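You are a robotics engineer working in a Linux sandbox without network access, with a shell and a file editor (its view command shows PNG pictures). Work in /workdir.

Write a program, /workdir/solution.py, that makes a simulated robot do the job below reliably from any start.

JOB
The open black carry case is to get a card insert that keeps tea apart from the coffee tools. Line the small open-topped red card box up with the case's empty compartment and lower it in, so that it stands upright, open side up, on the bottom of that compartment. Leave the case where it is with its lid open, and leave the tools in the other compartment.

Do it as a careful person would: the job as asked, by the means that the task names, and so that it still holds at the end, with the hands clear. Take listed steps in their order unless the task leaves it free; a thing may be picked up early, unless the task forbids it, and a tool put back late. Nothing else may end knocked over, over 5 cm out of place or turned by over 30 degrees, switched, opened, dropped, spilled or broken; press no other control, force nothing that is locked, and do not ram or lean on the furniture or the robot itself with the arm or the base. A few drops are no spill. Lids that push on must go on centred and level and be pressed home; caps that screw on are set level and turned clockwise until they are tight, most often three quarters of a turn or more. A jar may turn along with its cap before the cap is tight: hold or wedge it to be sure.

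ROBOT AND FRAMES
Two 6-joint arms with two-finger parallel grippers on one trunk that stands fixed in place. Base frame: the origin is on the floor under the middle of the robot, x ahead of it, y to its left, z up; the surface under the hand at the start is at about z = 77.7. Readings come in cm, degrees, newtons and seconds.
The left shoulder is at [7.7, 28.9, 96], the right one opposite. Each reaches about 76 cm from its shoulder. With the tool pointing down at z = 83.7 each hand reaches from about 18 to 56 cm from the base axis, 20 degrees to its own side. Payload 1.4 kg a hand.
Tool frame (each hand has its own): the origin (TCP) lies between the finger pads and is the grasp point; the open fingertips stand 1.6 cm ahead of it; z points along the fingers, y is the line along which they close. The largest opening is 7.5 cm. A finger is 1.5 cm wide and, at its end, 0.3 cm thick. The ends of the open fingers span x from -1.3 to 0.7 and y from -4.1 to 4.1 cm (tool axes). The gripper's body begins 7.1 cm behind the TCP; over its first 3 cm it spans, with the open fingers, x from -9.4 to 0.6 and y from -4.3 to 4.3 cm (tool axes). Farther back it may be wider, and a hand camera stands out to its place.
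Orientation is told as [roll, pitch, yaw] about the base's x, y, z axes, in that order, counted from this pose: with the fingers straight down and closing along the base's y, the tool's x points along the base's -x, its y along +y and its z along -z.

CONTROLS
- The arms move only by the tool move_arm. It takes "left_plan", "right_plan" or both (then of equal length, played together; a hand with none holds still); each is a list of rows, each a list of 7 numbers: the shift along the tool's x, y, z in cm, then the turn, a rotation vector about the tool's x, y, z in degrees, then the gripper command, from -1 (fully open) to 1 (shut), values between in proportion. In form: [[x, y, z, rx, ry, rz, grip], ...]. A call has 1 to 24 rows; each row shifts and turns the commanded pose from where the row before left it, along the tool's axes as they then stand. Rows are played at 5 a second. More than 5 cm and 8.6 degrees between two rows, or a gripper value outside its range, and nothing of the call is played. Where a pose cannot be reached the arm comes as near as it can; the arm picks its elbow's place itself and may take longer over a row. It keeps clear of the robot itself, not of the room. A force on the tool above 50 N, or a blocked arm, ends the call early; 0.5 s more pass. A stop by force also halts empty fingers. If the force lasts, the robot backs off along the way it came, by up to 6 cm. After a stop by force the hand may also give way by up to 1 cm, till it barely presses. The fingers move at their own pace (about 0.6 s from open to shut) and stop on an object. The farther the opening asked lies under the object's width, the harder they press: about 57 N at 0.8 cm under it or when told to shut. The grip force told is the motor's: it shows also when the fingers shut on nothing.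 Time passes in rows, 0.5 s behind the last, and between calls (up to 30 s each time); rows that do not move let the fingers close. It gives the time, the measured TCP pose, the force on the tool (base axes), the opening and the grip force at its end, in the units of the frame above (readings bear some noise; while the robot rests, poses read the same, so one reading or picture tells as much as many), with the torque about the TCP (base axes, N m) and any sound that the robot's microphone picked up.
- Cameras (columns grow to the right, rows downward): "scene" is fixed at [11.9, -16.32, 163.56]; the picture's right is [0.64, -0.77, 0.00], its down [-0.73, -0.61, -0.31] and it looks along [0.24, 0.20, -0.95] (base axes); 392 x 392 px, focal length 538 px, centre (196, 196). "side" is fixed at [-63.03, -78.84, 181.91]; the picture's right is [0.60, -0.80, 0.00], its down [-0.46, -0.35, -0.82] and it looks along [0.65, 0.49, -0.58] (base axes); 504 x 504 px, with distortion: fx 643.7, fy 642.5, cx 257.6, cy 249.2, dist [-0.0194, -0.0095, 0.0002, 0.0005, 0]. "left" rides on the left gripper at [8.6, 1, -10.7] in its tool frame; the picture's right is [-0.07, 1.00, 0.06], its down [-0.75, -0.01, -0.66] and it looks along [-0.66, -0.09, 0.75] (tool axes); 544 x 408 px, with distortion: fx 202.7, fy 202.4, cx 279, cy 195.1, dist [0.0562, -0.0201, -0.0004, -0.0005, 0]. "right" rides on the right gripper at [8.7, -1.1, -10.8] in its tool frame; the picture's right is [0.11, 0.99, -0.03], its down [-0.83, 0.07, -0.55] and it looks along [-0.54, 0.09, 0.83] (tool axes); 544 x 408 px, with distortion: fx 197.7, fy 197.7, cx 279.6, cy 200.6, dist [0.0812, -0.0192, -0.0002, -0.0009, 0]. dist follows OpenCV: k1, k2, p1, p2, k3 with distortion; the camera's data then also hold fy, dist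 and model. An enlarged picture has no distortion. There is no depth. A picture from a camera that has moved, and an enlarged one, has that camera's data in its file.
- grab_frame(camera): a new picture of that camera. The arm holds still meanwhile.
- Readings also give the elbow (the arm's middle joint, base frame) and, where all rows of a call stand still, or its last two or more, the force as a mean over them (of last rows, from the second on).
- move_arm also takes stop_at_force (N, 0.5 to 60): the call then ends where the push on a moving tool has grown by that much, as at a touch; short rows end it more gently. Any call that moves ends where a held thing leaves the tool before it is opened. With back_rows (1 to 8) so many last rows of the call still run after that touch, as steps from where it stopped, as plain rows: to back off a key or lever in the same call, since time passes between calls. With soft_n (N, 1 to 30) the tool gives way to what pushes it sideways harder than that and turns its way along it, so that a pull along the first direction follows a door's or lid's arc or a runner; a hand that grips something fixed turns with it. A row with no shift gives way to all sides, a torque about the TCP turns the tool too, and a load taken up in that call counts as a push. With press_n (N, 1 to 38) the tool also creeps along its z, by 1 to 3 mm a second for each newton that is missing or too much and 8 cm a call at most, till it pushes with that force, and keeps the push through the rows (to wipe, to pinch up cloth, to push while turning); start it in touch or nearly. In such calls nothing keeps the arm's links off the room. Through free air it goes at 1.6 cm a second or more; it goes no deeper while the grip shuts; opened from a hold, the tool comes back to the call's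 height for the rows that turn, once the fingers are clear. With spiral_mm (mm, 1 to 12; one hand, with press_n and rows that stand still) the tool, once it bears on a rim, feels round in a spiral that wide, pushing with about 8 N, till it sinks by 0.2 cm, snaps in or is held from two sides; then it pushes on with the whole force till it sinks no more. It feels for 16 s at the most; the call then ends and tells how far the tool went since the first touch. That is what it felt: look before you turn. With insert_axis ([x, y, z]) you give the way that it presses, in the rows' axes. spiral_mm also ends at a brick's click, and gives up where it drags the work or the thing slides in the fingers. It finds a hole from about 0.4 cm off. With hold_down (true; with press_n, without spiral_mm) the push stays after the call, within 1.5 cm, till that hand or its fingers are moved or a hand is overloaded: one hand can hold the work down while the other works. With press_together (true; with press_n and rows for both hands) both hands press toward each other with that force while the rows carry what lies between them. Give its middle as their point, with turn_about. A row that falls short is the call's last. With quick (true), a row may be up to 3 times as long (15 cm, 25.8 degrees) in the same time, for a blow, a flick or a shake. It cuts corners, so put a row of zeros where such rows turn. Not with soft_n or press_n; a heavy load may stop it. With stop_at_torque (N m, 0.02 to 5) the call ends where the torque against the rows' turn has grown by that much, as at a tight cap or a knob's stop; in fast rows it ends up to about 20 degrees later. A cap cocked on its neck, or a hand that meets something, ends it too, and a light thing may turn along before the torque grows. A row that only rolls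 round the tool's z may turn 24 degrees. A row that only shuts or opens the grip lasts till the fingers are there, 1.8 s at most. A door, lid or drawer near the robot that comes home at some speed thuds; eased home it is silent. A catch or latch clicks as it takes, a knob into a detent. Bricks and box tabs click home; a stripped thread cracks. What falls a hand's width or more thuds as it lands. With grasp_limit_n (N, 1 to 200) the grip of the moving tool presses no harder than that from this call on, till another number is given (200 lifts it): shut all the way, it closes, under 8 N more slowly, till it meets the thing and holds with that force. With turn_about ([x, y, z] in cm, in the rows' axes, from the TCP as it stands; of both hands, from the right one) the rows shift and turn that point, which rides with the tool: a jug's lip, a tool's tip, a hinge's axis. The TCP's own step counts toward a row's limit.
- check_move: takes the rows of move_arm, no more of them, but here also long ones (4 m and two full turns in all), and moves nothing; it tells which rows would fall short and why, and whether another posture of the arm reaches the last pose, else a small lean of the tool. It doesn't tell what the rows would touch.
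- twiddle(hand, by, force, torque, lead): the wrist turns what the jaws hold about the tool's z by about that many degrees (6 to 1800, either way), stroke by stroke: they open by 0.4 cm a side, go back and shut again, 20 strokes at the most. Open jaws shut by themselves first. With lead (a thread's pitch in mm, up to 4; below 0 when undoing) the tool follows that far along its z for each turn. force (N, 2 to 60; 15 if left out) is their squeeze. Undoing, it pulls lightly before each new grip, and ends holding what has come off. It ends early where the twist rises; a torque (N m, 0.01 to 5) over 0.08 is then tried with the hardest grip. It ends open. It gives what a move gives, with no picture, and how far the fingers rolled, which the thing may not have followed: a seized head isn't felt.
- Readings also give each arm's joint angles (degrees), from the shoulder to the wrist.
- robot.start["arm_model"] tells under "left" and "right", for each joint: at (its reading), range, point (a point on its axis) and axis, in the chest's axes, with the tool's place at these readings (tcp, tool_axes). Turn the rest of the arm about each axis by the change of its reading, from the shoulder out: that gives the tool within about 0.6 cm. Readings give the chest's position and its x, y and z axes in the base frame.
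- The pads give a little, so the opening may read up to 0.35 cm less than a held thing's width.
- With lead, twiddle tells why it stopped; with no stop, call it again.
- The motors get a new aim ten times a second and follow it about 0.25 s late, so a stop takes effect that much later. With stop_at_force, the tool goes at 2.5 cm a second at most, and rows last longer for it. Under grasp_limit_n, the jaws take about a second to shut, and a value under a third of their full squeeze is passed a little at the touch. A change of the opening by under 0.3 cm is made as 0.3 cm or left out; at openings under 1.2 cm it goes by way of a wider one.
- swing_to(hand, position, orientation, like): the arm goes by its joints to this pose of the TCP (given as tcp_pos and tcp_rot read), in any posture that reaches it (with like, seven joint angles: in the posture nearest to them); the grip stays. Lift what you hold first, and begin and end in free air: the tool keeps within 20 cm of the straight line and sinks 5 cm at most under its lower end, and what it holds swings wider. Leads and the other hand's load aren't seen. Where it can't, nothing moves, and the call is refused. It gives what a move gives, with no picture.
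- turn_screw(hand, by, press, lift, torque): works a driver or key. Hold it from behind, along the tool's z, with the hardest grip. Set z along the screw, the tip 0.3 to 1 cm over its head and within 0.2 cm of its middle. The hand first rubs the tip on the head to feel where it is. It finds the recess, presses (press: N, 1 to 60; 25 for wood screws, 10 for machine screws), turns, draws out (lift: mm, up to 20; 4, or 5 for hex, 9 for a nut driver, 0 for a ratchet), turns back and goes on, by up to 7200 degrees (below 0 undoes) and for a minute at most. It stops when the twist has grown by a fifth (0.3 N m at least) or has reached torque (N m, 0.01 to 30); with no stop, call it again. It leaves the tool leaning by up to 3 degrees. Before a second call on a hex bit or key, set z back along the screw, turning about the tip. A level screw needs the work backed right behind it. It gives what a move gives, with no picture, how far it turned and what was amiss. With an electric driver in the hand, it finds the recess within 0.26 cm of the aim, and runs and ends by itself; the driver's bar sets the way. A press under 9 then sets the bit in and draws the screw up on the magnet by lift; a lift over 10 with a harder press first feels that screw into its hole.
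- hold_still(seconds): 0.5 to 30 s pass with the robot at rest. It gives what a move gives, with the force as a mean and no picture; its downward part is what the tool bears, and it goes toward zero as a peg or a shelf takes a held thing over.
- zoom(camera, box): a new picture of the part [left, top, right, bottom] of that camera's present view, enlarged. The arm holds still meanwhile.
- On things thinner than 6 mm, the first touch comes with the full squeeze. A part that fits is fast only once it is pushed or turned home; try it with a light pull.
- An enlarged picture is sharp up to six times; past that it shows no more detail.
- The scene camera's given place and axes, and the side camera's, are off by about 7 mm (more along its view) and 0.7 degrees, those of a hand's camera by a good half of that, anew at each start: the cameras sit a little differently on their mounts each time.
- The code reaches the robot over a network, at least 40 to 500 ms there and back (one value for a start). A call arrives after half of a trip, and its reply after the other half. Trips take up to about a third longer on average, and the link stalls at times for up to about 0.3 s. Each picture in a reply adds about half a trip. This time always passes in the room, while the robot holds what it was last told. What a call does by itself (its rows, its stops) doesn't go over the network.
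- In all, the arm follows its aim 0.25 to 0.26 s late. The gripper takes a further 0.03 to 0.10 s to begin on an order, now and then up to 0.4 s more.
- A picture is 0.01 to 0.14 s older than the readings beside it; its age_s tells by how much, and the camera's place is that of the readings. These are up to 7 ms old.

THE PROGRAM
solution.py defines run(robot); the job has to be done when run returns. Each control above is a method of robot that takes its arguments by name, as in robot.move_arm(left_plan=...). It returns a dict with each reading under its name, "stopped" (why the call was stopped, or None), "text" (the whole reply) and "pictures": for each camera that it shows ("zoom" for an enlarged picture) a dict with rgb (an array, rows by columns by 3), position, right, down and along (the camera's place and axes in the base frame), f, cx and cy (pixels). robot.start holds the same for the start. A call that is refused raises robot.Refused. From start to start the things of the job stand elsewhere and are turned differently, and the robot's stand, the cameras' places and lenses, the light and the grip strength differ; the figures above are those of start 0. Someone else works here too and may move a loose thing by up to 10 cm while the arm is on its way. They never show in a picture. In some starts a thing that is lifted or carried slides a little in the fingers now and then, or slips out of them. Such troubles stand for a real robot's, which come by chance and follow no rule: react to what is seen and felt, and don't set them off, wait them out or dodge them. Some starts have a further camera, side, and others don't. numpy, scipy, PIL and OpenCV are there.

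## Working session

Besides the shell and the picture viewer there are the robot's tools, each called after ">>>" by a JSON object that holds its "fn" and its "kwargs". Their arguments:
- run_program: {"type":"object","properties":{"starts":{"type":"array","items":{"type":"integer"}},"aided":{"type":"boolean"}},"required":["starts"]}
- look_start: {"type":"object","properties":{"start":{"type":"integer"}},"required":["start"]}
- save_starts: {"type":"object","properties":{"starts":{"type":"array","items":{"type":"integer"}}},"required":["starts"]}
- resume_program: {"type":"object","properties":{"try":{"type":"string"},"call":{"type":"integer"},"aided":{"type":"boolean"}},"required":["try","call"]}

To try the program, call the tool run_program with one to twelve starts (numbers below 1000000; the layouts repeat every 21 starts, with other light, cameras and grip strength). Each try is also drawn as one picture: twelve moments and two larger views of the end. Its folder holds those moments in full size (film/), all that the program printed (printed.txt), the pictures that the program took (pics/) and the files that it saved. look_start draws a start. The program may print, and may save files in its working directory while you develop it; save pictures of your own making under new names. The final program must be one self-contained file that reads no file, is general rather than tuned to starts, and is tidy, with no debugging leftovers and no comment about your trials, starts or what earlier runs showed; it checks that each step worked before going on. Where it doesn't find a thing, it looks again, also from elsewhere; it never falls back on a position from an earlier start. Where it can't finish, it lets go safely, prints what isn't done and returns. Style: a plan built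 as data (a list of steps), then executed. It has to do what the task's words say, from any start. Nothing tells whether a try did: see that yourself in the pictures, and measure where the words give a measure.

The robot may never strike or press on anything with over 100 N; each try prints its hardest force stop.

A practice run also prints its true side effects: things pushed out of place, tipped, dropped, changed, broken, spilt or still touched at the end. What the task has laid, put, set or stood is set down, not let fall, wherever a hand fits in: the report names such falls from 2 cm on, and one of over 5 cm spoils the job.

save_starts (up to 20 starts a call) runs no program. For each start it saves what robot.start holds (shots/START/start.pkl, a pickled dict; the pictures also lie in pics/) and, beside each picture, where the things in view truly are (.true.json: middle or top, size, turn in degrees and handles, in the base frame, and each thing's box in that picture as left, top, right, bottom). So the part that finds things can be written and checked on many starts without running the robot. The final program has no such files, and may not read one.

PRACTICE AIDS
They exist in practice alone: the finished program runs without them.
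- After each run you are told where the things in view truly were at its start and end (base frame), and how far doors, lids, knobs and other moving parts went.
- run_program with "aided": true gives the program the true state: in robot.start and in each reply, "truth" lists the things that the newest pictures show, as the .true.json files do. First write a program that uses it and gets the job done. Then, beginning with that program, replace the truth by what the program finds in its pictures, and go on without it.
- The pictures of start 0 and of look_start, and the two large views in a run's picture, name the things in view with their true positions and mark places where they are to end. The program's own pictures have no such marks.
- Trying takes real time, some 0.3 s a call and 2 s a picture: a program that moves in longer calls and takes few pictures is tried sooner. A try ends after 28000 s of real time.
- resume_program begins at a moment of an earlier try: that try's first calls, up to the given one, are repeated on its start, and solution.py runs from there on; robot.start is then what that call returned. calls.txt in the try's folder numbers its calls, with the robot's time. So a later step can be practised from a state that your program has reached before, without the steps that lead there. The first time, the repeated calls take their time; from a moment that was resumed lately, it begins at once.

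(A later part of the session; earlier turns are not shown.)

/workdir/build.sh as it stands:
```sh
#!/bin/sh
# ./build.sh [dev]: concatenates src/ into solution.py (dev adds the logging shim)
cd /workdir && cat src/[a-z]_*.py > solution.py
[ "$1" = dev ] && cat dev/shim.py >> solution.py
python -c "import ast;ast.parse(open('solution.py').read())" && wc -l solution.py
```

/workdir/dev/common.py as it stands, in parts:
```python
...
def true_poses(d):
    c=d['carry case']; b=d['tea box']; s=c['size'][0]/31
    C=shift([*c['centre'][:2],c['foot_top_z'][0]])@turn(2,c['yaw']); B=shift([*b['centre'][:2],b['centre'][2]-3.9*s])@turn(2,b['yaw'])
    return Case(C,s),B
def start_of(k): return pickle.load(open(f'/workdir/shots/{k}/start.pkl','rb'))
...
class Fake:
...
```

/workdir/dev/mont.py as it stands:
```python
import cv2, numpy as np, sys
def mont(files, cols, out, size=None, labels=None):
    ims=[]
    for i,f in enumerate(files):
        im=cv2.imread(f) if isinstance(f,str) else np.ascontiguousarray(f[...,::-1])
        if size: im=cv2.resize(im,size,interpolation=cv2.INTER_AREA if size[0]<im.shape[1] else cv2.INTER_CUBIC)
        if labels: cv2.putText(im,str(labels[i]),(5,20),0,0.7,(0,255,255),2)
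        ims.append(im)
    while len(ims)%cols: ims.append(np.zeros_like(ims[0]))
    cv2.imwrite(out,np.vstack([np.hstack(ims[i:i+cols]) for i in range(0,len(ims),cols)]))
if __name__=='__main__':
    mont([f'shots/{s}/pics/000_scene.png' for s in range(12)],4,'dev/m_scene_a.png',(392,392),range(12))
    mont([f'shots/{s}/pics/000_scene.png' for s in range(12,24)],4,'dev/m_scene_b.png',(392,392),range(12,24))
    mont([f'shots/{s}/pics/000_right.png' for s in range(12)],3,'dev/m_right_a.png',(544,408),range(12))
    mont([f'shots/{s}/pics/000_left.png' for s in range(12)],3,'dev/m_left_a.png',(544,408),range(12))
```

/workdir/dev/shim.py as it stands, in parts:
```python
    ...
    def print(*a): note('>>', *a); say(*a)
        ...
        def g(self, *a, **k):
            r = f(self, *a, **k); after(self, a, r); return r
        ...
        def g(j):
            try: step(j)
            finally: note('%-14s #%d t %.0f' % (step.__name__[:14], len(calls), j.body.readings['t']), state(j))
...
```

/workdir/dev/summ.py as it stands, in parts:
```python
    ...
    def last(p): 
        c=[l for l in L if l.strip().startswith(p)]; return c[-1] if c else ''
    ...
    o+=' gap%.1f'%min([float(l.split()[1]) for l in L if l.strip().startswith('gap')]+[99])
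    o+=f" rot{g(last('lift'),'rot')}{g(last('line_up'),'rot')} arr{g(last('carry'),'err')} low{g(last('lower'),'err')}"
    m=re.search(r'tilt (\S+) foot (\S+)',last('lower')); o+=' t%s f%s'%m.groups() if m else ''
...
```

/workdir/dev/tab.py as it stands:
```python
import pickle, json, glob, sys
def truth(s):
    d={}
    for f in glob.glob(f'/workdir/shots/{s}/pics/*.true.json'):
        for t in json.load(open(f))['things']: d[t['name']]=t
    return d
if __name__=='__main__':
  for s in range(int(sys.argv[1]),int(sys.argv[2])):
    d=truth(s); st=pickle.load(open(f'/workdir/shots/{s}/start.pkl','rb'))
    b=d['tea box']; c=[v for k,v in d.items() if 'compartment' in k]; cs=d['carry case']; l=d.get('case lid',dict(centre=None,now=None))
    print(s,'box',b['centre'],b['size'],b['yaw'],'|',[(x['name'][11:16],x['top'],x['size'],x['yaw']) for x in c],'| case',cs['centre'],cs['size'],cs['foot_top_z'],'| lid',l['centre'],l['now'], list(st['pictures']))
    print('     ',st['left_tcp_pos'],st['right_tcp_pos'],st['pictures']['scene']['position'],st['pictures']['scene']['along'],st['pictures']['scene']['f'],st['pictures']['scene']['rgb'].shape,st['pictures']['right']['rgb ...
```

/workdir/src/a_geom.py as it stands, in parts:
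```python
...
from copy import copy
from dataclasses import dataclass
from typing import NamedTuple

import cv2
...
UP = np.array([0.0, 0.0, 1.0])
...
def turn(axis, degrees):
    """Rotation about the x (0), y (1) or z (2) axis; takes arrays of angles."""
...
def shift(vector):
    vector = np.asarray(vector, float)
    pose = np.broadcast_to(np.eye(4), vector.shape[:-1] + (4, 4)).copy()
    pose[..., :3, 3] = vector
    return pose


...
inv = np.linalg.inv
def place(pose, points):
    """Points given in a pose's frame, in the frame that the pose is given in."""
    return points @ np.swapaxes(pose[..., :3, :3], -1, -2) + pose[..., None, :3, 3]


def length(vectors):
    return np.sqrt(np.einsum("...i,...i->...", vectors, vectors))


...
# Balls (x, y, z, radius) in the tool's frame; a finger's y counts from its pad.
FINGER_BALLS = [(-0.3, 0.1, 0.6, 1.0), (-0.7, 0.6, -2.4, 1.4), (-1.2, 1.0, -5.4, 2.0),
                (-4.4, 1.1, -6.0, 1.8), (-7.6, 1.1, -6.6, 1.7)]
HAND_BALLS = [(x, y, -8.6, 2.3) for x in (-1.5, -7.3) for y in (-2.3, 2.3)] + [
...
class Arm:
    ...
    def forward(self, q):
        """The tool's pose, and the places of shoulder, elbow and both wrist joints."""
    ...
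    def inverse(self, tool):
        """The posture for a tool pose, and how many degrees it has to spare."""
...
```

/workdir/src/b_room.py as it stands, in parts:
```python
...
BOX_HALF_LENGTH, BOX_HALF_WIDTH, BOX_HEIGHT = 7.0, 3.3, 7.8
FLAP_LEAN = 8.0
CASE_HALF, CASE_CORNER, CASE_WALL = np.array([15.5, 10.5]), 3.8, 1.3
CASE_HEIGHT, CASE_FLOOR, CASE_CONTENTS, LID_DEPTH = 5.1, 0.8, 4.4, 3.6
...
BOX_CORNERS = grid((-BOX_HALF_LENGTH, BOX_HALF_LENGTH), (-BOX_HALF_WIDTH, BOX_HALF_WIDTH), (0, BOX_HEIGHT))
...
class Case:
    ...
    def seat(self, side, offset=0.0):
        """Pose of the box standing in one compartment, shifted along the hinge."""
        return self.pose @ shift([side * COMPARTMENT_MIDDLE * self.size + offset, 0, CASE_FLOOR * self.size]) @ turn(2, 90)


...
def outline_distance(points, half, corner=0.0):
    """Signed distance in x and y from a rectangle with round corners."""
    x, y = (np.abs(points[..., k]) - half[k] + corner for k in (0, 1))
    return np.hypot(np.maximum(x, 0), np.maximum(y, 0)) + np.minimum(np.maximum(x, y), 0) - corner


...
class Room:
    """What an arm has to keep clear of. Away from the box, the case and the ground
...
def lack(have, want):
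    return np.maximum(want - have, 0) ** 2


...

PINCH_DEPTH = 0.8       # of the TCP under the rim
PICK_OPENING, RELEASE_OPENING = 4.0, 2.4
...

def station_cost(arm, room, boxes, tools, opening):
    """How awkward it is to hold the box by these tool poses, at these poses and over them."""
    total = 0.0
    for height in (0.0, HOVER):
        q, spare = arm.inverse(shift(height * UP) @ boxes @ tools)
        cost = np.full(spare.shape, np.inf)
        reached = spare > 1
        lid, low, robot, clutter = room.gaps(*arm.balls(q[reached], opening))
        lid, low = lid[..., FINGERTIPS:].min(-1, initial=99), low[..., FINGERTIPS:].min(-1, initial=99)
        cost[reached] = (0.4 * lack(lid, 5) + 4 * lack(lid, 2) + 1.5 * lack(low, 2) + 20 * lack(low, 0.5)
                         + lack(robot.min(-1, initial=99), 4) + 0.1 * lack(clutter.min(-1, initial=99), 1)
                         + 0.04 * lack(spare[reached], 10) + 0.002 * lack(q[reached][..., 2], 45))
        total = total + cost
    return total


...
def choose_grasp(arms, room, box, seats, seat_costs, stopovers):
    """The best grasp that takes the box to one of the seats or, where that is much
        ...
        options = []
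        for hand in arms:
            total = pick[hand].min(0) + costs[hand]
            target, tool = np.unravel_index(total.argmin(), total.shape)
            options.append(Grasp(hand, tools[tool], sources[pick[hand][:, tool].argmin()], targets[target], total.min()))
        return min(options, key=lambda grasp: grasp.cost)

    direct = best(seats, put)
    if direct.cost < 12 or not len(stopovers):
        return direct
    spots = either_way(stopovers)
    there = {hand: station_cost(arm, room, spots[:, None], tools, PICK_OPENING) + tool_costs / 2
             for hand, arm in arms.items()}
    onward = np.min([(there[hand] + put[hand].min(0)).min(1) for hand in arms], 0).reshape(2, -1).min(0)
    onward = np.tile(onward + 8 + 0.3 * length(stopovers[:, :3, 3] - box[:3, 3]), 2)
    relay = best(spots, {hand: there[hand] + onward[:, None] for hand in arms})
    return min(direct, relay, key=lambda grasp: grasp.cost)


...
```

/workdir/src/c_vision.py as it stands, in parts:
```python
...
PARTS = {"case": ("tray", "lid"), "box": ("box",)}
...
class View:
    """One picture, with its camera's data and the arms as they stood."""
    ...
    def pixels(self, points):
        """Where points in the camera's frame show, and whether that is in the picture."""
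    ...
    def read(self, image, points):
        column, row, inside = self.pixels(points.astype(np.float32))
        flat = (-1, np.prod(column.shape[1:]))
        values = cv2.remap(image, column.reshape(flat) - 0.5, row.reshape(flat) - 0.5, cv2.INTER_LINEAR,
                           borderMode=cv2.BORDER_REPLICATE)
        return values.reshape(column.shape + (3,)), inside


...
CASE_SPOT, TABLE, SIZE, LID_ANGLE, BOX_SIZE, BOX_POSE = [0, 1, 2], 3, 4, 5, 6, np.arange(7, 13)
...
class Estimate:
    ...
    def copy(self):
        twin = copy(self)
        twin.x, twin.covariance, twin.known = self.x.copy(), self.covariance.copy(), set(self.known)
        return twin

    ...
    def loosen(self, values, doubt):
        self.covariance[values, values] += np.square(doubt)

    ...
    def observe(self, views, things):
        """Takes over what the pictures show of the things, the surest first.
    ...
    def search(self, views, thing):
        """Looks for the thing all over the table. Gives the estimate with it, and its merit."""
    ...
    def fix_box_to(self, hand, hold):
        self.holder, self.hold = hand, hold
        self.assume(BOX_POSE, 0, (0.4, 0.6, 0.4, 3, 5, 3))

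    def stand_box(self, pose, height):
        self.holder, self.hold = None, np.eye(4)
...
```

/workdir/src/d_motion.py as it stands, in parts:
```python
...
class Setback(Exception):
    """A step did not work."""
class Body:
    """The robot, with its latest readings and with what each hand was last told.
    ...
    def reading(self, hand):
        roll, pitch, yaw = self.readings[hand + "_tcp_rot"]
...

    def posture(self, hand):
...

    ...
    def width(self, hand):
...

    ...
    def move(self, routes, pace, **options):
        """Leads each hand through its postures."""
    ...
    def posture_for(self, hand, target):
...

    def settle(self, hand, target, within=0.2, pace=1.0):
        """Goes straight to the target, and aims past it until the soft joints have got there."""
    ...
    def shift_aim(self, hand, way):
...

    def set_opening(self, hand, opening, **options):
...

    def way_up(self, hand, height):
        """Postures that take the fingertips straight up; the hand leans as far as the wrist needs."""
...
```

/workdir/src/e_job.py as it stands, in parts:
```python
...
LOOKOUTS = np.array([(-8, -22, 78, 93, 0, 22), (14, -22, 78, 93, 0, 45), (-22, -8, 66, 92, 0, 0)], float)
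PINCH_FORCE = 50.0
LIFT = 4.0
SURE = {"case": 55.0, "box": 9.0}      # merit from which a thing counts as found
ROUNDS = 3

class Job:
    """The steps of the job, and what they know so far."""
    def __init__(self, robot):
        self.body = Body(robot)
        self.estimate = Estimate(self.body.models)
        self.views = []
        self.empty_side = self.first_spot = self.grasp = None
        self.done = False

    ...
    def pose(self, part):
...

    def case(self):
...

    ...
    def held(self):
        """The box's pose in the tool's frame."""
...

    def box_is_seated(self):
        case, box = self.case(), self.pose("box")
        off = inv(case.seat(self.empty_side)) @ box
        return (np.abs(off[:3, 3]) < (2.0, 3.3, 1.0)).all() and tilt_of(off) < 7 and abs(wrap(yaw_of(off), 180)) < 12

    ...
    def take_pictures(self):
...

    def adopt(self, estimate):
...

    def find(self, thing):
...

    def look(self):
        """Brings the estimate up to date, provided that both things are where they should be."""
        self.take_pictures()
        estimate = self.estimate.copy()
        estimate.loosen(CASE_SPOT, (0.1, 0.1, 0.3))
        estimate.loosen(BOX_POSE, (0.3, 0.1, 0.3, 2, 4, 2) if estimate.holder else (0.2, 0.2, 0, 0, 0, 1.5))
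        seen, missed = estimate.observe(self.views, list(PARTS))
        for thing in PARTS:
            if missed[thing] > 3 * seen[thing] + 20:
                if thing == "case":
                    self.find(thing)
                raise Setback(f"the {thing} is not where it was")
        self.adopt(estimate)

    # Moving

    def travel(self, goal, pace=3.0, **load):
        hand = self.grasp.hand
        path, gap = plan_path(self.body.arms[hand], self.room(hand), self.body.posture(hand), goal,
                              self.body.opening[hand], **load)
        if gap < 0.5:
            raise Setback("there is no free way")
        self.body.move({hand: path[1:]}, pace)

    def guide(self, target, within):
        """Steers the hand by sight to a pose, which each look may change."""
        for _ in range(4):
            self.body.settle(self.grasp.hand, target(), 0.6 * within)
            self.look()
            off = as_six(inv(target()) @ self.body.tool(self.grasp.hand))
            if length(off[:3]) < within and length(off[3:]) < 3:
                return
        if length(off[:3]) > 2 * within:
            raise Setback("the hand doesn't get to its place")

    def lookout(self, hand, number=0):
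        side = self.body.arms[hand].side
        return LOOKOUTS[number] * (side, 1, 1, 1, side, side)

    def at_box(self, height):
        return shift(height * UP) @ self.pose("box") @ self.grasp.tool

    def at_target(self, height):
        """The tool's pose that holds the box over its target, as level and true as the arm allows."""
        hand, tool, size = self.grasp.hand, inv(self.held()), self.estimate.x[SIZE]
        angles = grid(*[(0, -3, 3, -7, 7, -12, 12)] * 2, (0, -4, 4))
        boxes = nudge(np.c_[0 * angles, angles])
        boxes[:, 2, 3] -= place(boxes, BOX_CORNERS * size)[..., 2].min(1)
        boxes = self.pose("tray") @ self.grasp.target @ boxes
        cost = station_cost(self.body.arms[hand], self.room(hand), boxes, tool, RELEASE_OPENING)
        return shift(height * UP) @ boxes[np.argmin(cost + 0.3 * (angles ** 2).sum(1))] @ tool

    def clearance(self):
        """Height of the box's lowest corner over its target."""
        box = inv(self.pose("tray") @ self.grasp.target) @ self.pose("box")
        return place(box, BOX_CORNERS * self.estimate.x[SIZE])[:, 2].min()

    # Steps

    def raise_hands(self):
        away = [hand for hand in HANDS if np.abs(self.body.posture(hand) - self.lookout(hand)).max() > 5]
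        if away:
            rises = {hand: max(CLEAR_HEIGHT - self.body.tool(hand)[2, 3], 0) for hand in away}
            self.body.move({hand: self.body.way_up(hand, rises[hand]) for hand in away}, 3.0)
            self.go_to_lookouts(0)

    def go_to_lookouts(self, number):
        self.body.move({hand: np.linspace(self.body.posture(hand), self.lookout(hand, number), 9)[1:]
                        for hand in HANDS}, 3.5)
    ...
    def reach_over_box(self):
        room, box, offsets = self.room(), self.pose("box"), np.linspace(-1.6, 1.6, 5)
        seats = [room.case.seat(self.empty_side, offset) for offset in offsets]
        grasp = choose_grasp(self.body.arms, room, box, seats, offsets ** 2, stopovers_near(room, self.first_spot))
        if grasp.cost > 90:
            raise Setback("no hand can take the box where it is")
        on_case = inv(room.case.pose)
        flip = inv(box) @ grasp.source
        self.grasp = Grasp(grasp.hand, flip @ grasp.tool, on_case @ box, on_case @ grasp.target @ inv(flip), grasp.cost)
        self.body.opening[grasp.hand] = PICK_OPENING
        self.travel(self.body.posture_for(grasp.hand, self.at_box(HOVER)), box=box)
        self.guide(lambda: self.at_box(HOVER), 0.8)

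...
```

View /workdir/dev/o.png

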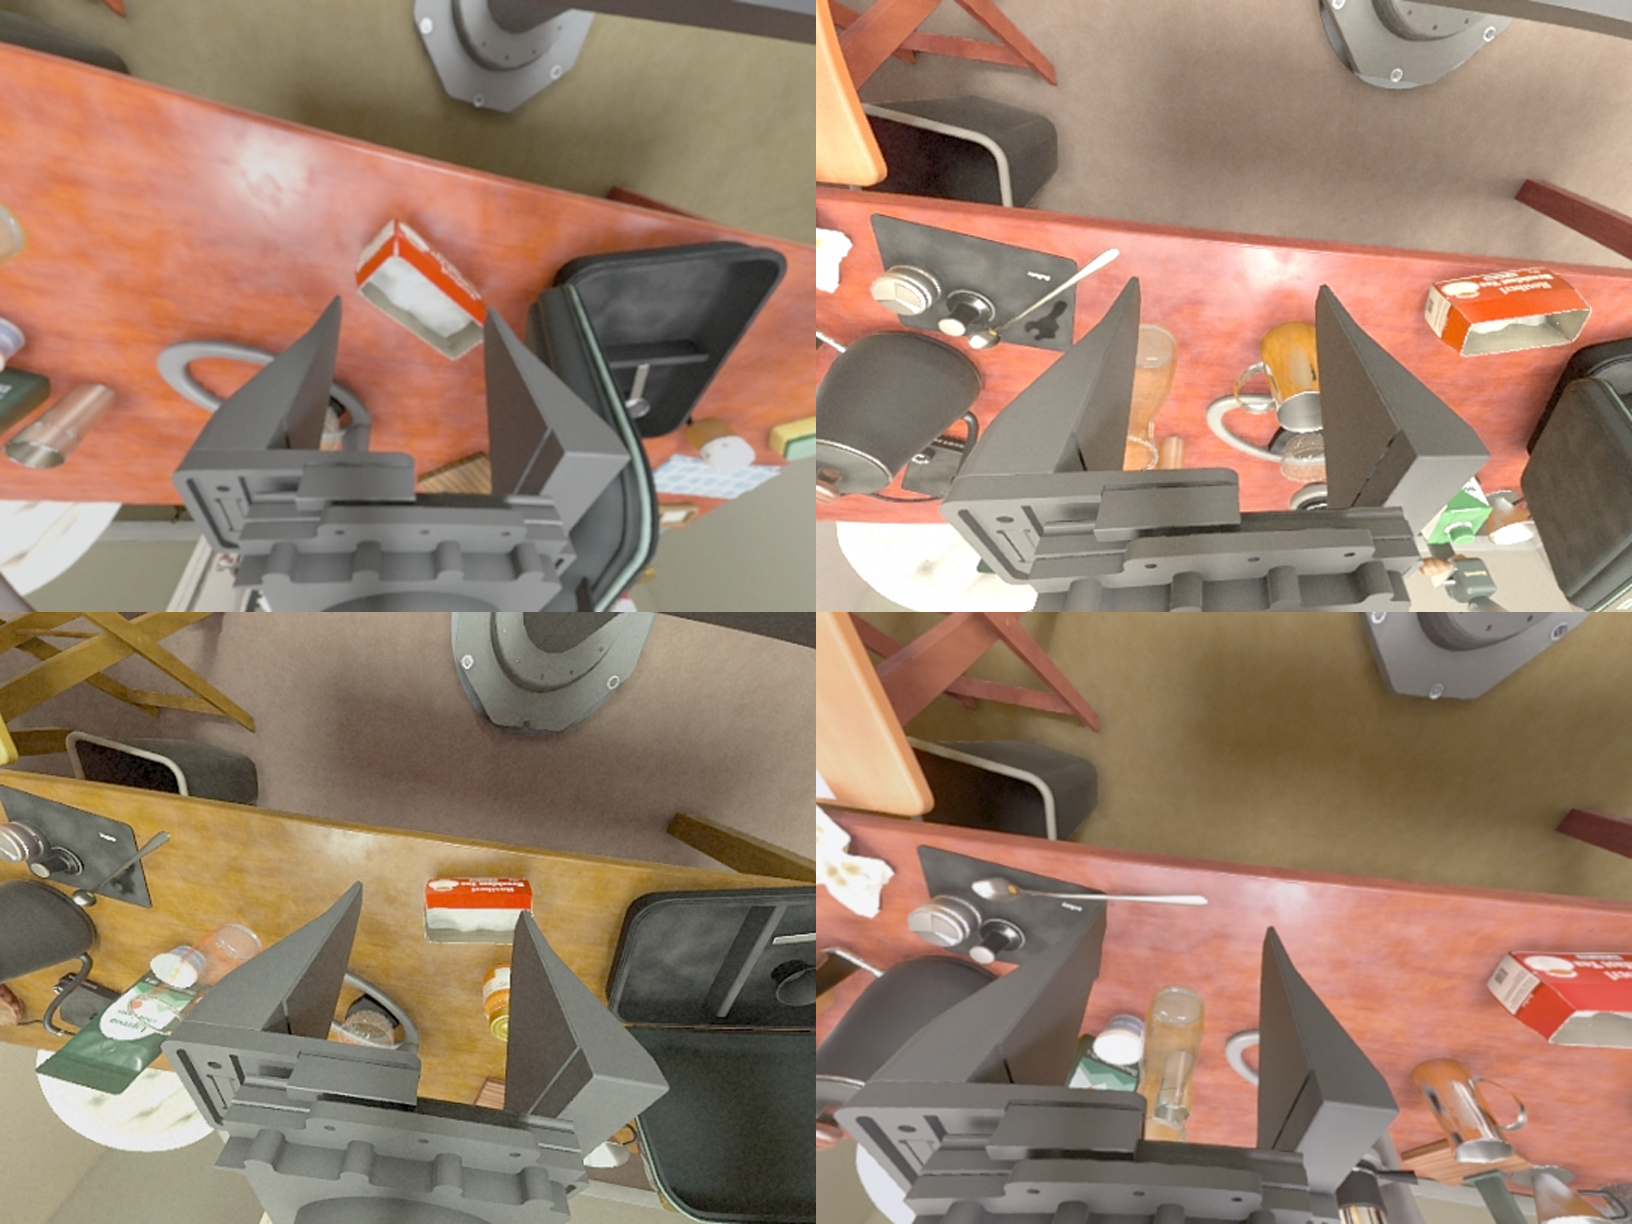

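```bash
cd /workdir && cat > dev/t2.py <<'E'
import sys; sys.path.insert(0,'/workdir/dev')
from common import *
ims=[]
for k,h in ((1,'right'),(2,'right'),(3,'right'),(0,'right'),(5,'left'),(6,'left')):
    st=start_of(k); b=Body(Fake(st)); v=View(h,st['pictures'][h],b); P=inv(v.pose)@b.reading(h)
    side=-np.sign(inv(P)[1,3]); y=side*b.width(h)/2
    K=4; im=cv2.resize(np.uint8(255*(st['pictures'][h]['rgb']/255)**0.6),None,fx=K,fy=K,interpolation=cv2.INTER_CUBIC)
    for x in range(-7,2):
        for z in range(-5,3):
            c,r,_=v.pixels(place(P,np.array([[x,y,z]],float))); cv2.circle(im,(int(c[0]*K),int(r[0]*K)),3 if x==z==0 else 2,(255,0,0) if z==0 else (0,255,0) if x==0 else (255,255,0),-1)
    c,r,_=v.pixels(place(P,np.array([[-1.5,y,-1.8]],float)))
    ims.append(cv2.getRectSubPix(im,(280,620),(float(c[0]*K),float(r[0]*K))))
mont(ims,6,'dev/o.png')
E
python dev/t2.py
```

```text
(no output)
```

View /workdir/dev/o.png

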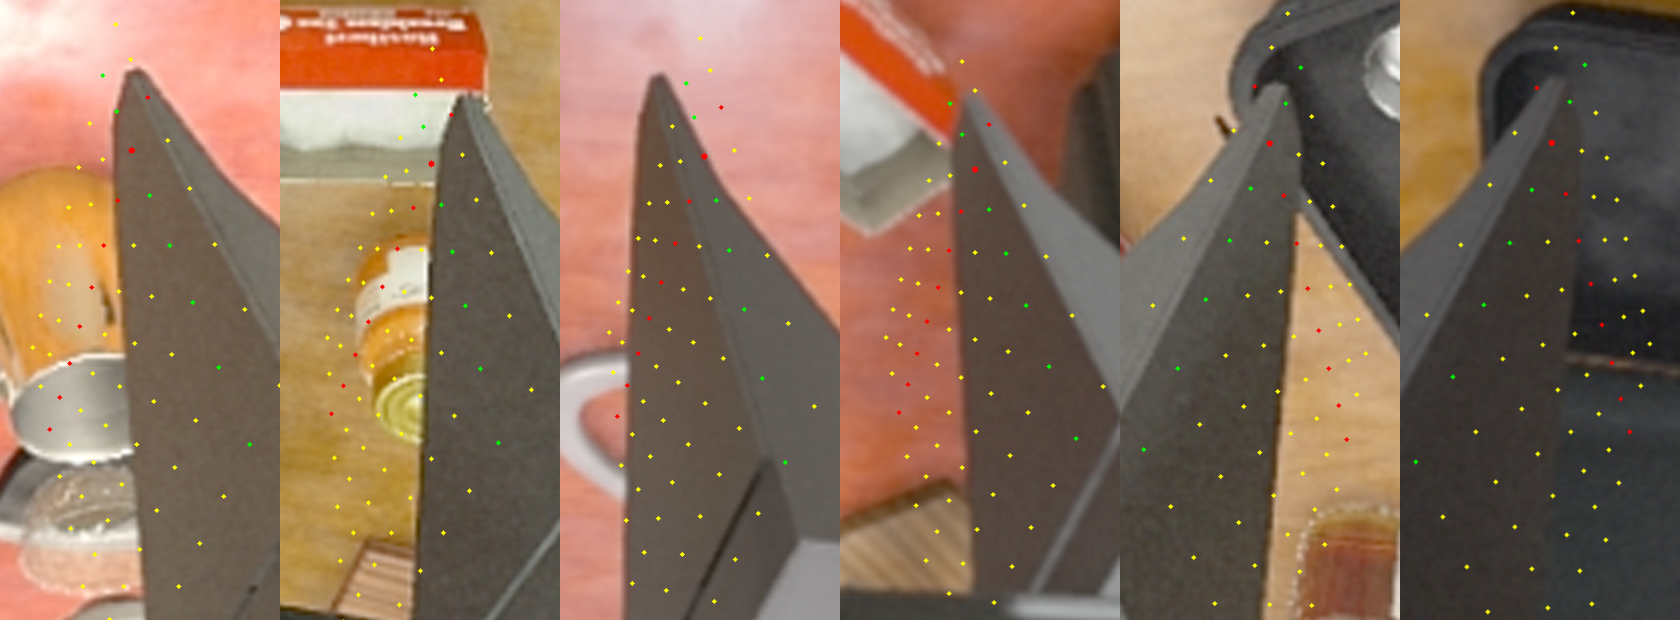

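```bash
cd /workdir && cp -r src dev/src_v1 && python - <<'E'
s=open('src/a_geom.py').read()
s=s.replace("""FINGER_BALLS = [(-0.3, 0.1, 0.6, 1.0), (-0.7, 0.6, -2.4, 1.4), (-1.2, 1.0, -5.4, 2.0),
                (-4.4, 1.1, -6.0, 1.8), (-7.6, 1.1, -6.6, 1.7)]""","""FINGER_BALLS = [(-0.3, 0.1, 0.6, 1.0), (-0.7, 0.6, -2.4, 1.4), (-3.4, 0.4, -2.6, 1.2), (-1.2, 1.0, -5.4, 2.0),
                (-4.8, 1.1, -5.4, 1.8), (-7.6, 1.1, -6.6, 1.7)]""")
open('src/a_geom.py','w').write(s)
s=open('src/b_room.py').read()
s=s.replace("FLAP_LEAN = 8.0\n","")
a=s.index("PINCH_DEPTH = 0.8"); b=s.index("def station_cost")
s=s[:a]+'''PICK_OPENING, RELEASE_OPENING = 4.5, 3.3
HOVER = 7.0             # of the hand over the grasp, and of the box over its seat
FINGERTIPS = 6          # the first balls of a hand


class Wall(NamedTuple):
    """A wall of the box. Its upper part is a flap that leans inward."""
    heading: float
    distance: float     # of the flap from the box's middle
    flap_lean: float
    half_length: float  # of its rim
    depth: float        # of a pinching TCP under the rim


WALLS = [Wall(0, 2.8, 14, 6.3, 1.2), Wall(90, 6.45, 8, 2.6, 0.9)]
RIM_HEIGHT = 8.15


@dataclass
class Grasp:
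    """A way to move the box: the hand, its pose in the box's frame, and the box's
    pose before and after (the box looks the same turned by half a turn)."""
    hand: str
    tool: np.ndarray
    source: np.ndarray
    target: np.ndarray
    cost: float


def pinches(size):
    """Tool poses that pinch a wall of the box, leaning in that wall's plane, and how poor each is.
    A finger is a wedge, which has to pass between the two neighbouring walls."""
    poses, costs = [], []
    for wall, lean, side, offset in product(WALLS, range(-15, 56, 5), (-1, 1), (0, -2.5)):
        angle = np.radians([lean, 45 - lean])
        front, back = ((0.7, 1.6) + wall.depth * np.sin(angle)) / np.cos(angle)
        play = wall.half_length * size - (front + back) / 2 + offset
        if play > 0.5:
            spot = [offset + (front - back) / 2, side * wall.distance * size, RIM_HEIGHT * size - wall.depth]
            poses.append(turn(2, wall.heading) @ shift(spot) @ turn(0, side * wall.flap_lean) @ turn(1, 180 - lean))
            costs.append(((lean - 10) / 25) ** 2 + lack(40, lean) / 80 + 0.4 * offset ** 2 + 5 * lack(play, 1.8))
    return np.array(poses), np.array(costs)


'''+s[b:]
open('src/b_room.py','w').write(s)
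s=open('src/a_geom.py').read()
s=s.replace("from dataclasses import dataclass\n","from dataclasses import dataclass\nfrom itertools import product\n")
open('src/a_geom.py','w').write(s)
E
grep -n "FINGERS\|PINCH_DEPTH\|FLAP_LEAN" src/*.py
cat > dev/t3.py <<'E'
import sys; sys.path.insert(0,'/workdir/dev')
import common
from common import *
W=list(WALLS); out=[]
for k in range(40):
    st=start_of(k); b=Body(Fake(st)); case,B=true_poses(truth(k)); room=Room(case,[B[:3,3]]); offs=np.linspace(-1.6,1.6,5)
    seats=[case.seat(1,o) for o in offs]; o=f'{k}:'
    for w in W:
        common.WALLS[:]=[w]; g=choose_grasp(b.arms,room,B,seats,offs**2,[])
        t=turn(2,-w.heading)@g.tool
        o+=' %s%.0f/%.0f'%(g.hand[0],g.cost,np.degrees(np.arcsin(t[0,2])))+('o' if t[0,3]<-1.8 else '')
    out.append(o)
print(' | '.join(out))
E
python dev/t3.py
```

```text
0: r34/0o r3/15 | 1: l0/20 l5/25 | 2: l0/20 l6/20 | 3: l24/15 l5/25 | 4: l2/40 r8/40 | 5: l142/45o l6/35 | 6: l0/15 l5/20 | 7: l1/35 l5/30 | 8: l57/25 r13/50 | 9: l0/25 r5/25 | 10: r1/35 r6/40 | 11: l2/40 l6/35 | 12: r20/55 l7/40 | 13: l0/15 r5/25 | 14: l2/-15o l5/30 | 15: l0/20 l3/25 | 16: l3/45 linf/-5 | 17: l0/10 l3/20 | 18: l0/10 l5/20 | 19: linf/-15o l11/50 | 20: r100/30 r11/40 | 21: r28/5o r3/15 | 22: l0/20 l5/25 | 23: l0/20 l6/20 | 24: l26/15 l5/25 | 25: l2/40 r8/40 | 26: l143/45o l6/35 | 27: l0/15 l5/20 | 28: l1/35 l5/30 | 29: l84/25 r13/45 | 30: l0/25 r5/25 | 31: r1/35 r6/40 | 32: l2/40 l6/35 | 33: r20/55 l7/40 | 34: l0/15 r5/25 | 35: l2/-15o l5/30 | 36: l0/20 l3/25 | 37: l3/45 linf/-5 | 38: l0/10 l3/20 | 39: l0/10 l5/20
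```

```bash
cd /workdir && python - <<'E'
s=open('src/b_room.py').read()
s=s.replace("if direct.cost < 12 or","if direct.cost < 18 or")
s=s.replace("onward + 8 + 0.3","onward + 12 + 0.3")
s=s.replace("q, spare = arm.inverse(shift(height * UP) @ boxes @ tools)","q, spare = arm.inverse(boxes @ shift(height * UP) @ tools)")
open('src/b_room.py','w').write(s)

s=open('src/e_job.py').read()
s=s.replace("""LIFT = 4.0
""","""LIFT = 4.0                  # of the box over the table
POISE = 3.4                 # of the hand over the grasp, when its fingertips are just over the rim
# How far the box may shift and turn between two looks: as a rule, and when something disturbs it.
STANDING_DRIFT = (0.2, 0.2, 0, 0, 0, 1.5), (1.2, 1.2, 0.3, 5, 2, 5)
HELD_DRIFT = (0.3, 0.1, 0.3, 2, 4, 2), (1, 0.3, 1, 6, 15, 6)
""").replace("ROUNDS = 3","ROUNDS = 7")
a=s.index("    def look(self):"); b=s.index("    # Moving")
s=s[:a]+'''    def look(self):
        """Brings the estimate up to date, provided that both things are about where they should be."""
        self.take_pictures()
        trials = []
        for handicap, drift in zip((0, 4), HELD_DRIFT if self.estimate.holder else STANDING_DRIFT):
            estimate = self.estimate.copy()
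            estimate.loosen(CASE_SPOT, (0.1, 0.1, 0.3))
            estimate.loosen(BOX_POSE, drift)
            seen, missed = estimate.observe(self.views, list(PARTS))
            trials.append((seen["box"] - handicap, estimate, seen, missed))
        _, estimate, seen, missed = max(trials, key=lambda trial: trial[0])
        for thing in PARTS:
            if missed[thing] > 3 * seen[thing] + 20:
                if thing == "case":
                    self.find(thing)
                raise Setback(f"the {thing} is not where it was")
        self.adopt(estimate)

'''+s[b:]
s=s.replace("""        return shift(height * UP) @ self.pose("box") @ self.grasp.tool""","""        return self.pose("box") @ shift(height * UP) @ self.grasp.tool""")
s=s.replace("""    def box_is_seated(self):""","""    def holds_box(self):
        return self.estimate.holder is not None and self.body.width(self.estimate.holder) > SHUT

    def has_empty_hand_out(self):
        return self.grasp is not None and not self.holds_box()

    def box_is_seated(self):""")
s=s.replace("PINCH_FORCE = 50.0\n","PINCH_FORCE = 50.0\nSHUT = 0.06                 # opening of fingers that have nothing between them\n")
a=s.index("        self.guide(lambda: self.at_box(HOVER), 0.8)")
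s=s[:a]+'''        self.look()

    def line_up_fingers(self):
        self.guide(lambda: self.at_box(POISE), 0.4)

    def pinch_wall(self):
        hand = self.grasp.hand
        self.body.settle(hand, self.at_box(0), 0.3)
        self.look()
        if length(self.at_box(0)[:3, 3] - self.body.tool(hand)[:3, 3]) > 1.3:
            raise Setback("the wall is not well between the fingers")
        self.body.set_opening(hand, 0, grasp_limit_n=PINCH_FORCE)
        if not SHUT < self.body.width(hand) < 1.2:
            raise Setback("the fingers did not shut on the wall")
        self.estimate.fix_box_to(hand, self.held())
        self.pinch_posture = self.body.posture(hand)

    def lift_box(self):
        hand, size = self.grasp.hand, self.estimate.x[SIZE]
        corners = place(inv(self.pose("tray")) @ self.pose("box"), BOX_CORNERS * size)
        height = CASE_FLOOR + HOVER if outline_distance(corners, CASE_HALF * size).min() < 0 else LIFT
        self.body.settle(hand, shift(max(height - corners[:, 2].min(), 0) * UP) @ self.body.tool(hand), 0.8)
        self.look()

    def carry_box(self):
        self.travel(self.body.posture_for(self.grasp.hand, self.at_target(HOVER)), 2.5, held=self.held())
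        self.look()

    def line_up_box(self):
        self.guide(lambda: self.at_target(HOVER - 1.5), 0.4)

    def lower_box(self):
        hand, lag = self.grasp.hand, 0.0
        self.guide(lambda: self.at_target(1.8), 0.5)
        for _ in range(12):
            before = self.clearance()
            step = np.clip(before / 2, 0.35, 0.9)
            self.body.shift_aim(hand, -step * UP)
            sunk = before - self.clearance()
            lag = lag + step - sunk if sunk < 0.5 * step else 0.0
            if self.clearance() < -1 or self.clearance() < 0.8 and lag > 0.45:
                break
        self.body.shift_aim(hand, min(lag, 0.7) * UP)
        self.look()
        if self.clearance() > 0.9:
            raise Setback("the box doesn't get to the bottom")

    def put_box_back(self):
        hand = self.grasp.hand
        tool = self.body.arms[hand].forward(self.pinch_posture)[0]
        self.body.move({hand: self.body.way_up(hand, LIFT)}, 1.0)
        self.travel(self.body.posture_for(hand, shift(HOVER * UP) @ tool), 2.5, held=self.held())
        self.body.settle(hand, tool, 0.5)

    def let_go(self):
        hand = self.grasp.hand
        if self.estimate.holder:
            self.estimate.stand_box(self.pose("box"), (self.pose("tray") @ self.grasp.target)[2, 3])
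        self.body.set_opening(hand, max(self.body.opening[hand], RELEASE_OPENING))
        if self.body.width(hand) < RELEASE_OPENING / 2:
            raise Setback("the fingers don't open")

    def lift_hand(self):
        self.body.move({self.grasp.hand: self.body.way_up(self.grasp.hand, HOVER)}, 1.0)

    def withdraw(self):
        self.travel(self.lookout(self.grasp.hand), box=self.pose("box"))
        self.grasp = None

    def check_box(self):
        self.look()
        self.done = self.box_is_seated()
        if not self.done:
            raise Setback("the box does not stand in the compartment yet")

    def perform(self, plan):
        """Executes the steps in turn, until one fails or the job is done."""
        for name, step in plan:
            try:
                step(self)
            except Setback as setback:
                print(f"Could not {name}: {setback}.")
                return
            if self.done:
                return


FIND = [
    ("raise the hands for a clear view", Job.raise_hands),
    ("find the case and the box", Job.survey),
    ("find the empty compartment", Job.find_empty_compartment),
]
TAKE = [
    ("bring a hand over the box", Job.reach_over_box),
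    ("line the fingers up with a wall of the box", Job.line_up_fingers),
    ("pinch that wall", Job.pinch_wall),
]
INSERT = [
    ("lift the box", Job.lift_box),
    ("carry the box over", Job.carry_box),
    ("line the box up", Job.line_up_box),
    ("lower the box", Job.lower_box),
    ("let go of the box", Job.let_go),
    ("lift the hand off the box", Job.lift_hand),
    ("see that the box has stayed", Job.look),
    ("take the hand away", Job.withdraw),
    ("confirm the result", Job.check_box),
]
PUT_BACK = [
    ("put the box back", Job.put_box_back),
    ("let go of the box", Job.let_go),
]
BACK_OFF = [
    ("open the fingers", Job.let_go),
    ("lift the hand", Job.lift_hand),
    ("take the hand away", Job.withdraw),
]
PLAN = FIND + TAKE + INSERT
# After a setback, each of these plans is executed if its condition holds.
RECOVERY = [(Job.holds_box, INSERT), (Job.holds_box, PUT_BACK), (Job.has_empty_hand_out, BACK_OFF)]


def run(robot):
    job = Job(robot)
    for _ in range(ROUNDS):
        if not job.holds_box():
            job.perform(PLAN)
        for applies, plan in RECOVERY:
            if applies(job):
                job.perform(plan)
        if job.done:
            print("Done: the box stands upright in the empty compartment.")
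            return
    print("Not done: the box does not stand in the empty compartment.")
'''
s=s.replace("self.empty_side = self.first_spot = self.grasp = None","self.empty_side = self.first_spot = self.grasp = self.pinch_posture = None")
open('src/e_job.py','w').write(s)
s=open('dev/summ.py').read()
s=s.replace("last('lift')","last('lift_box')").replace("last('line_up')","last('line_up_box')")
s=s.replace("""    o+=f" rot{""","""    m=re.search(r'tilt (\\S+) foot',last('pinch')); o+=' pt'+m.group(1) if m else ''
    o+=f" rot{""")
open('dev/summ.py','w').write(s)
E
./build.sh dev
```

```text
1365 solution.py
```

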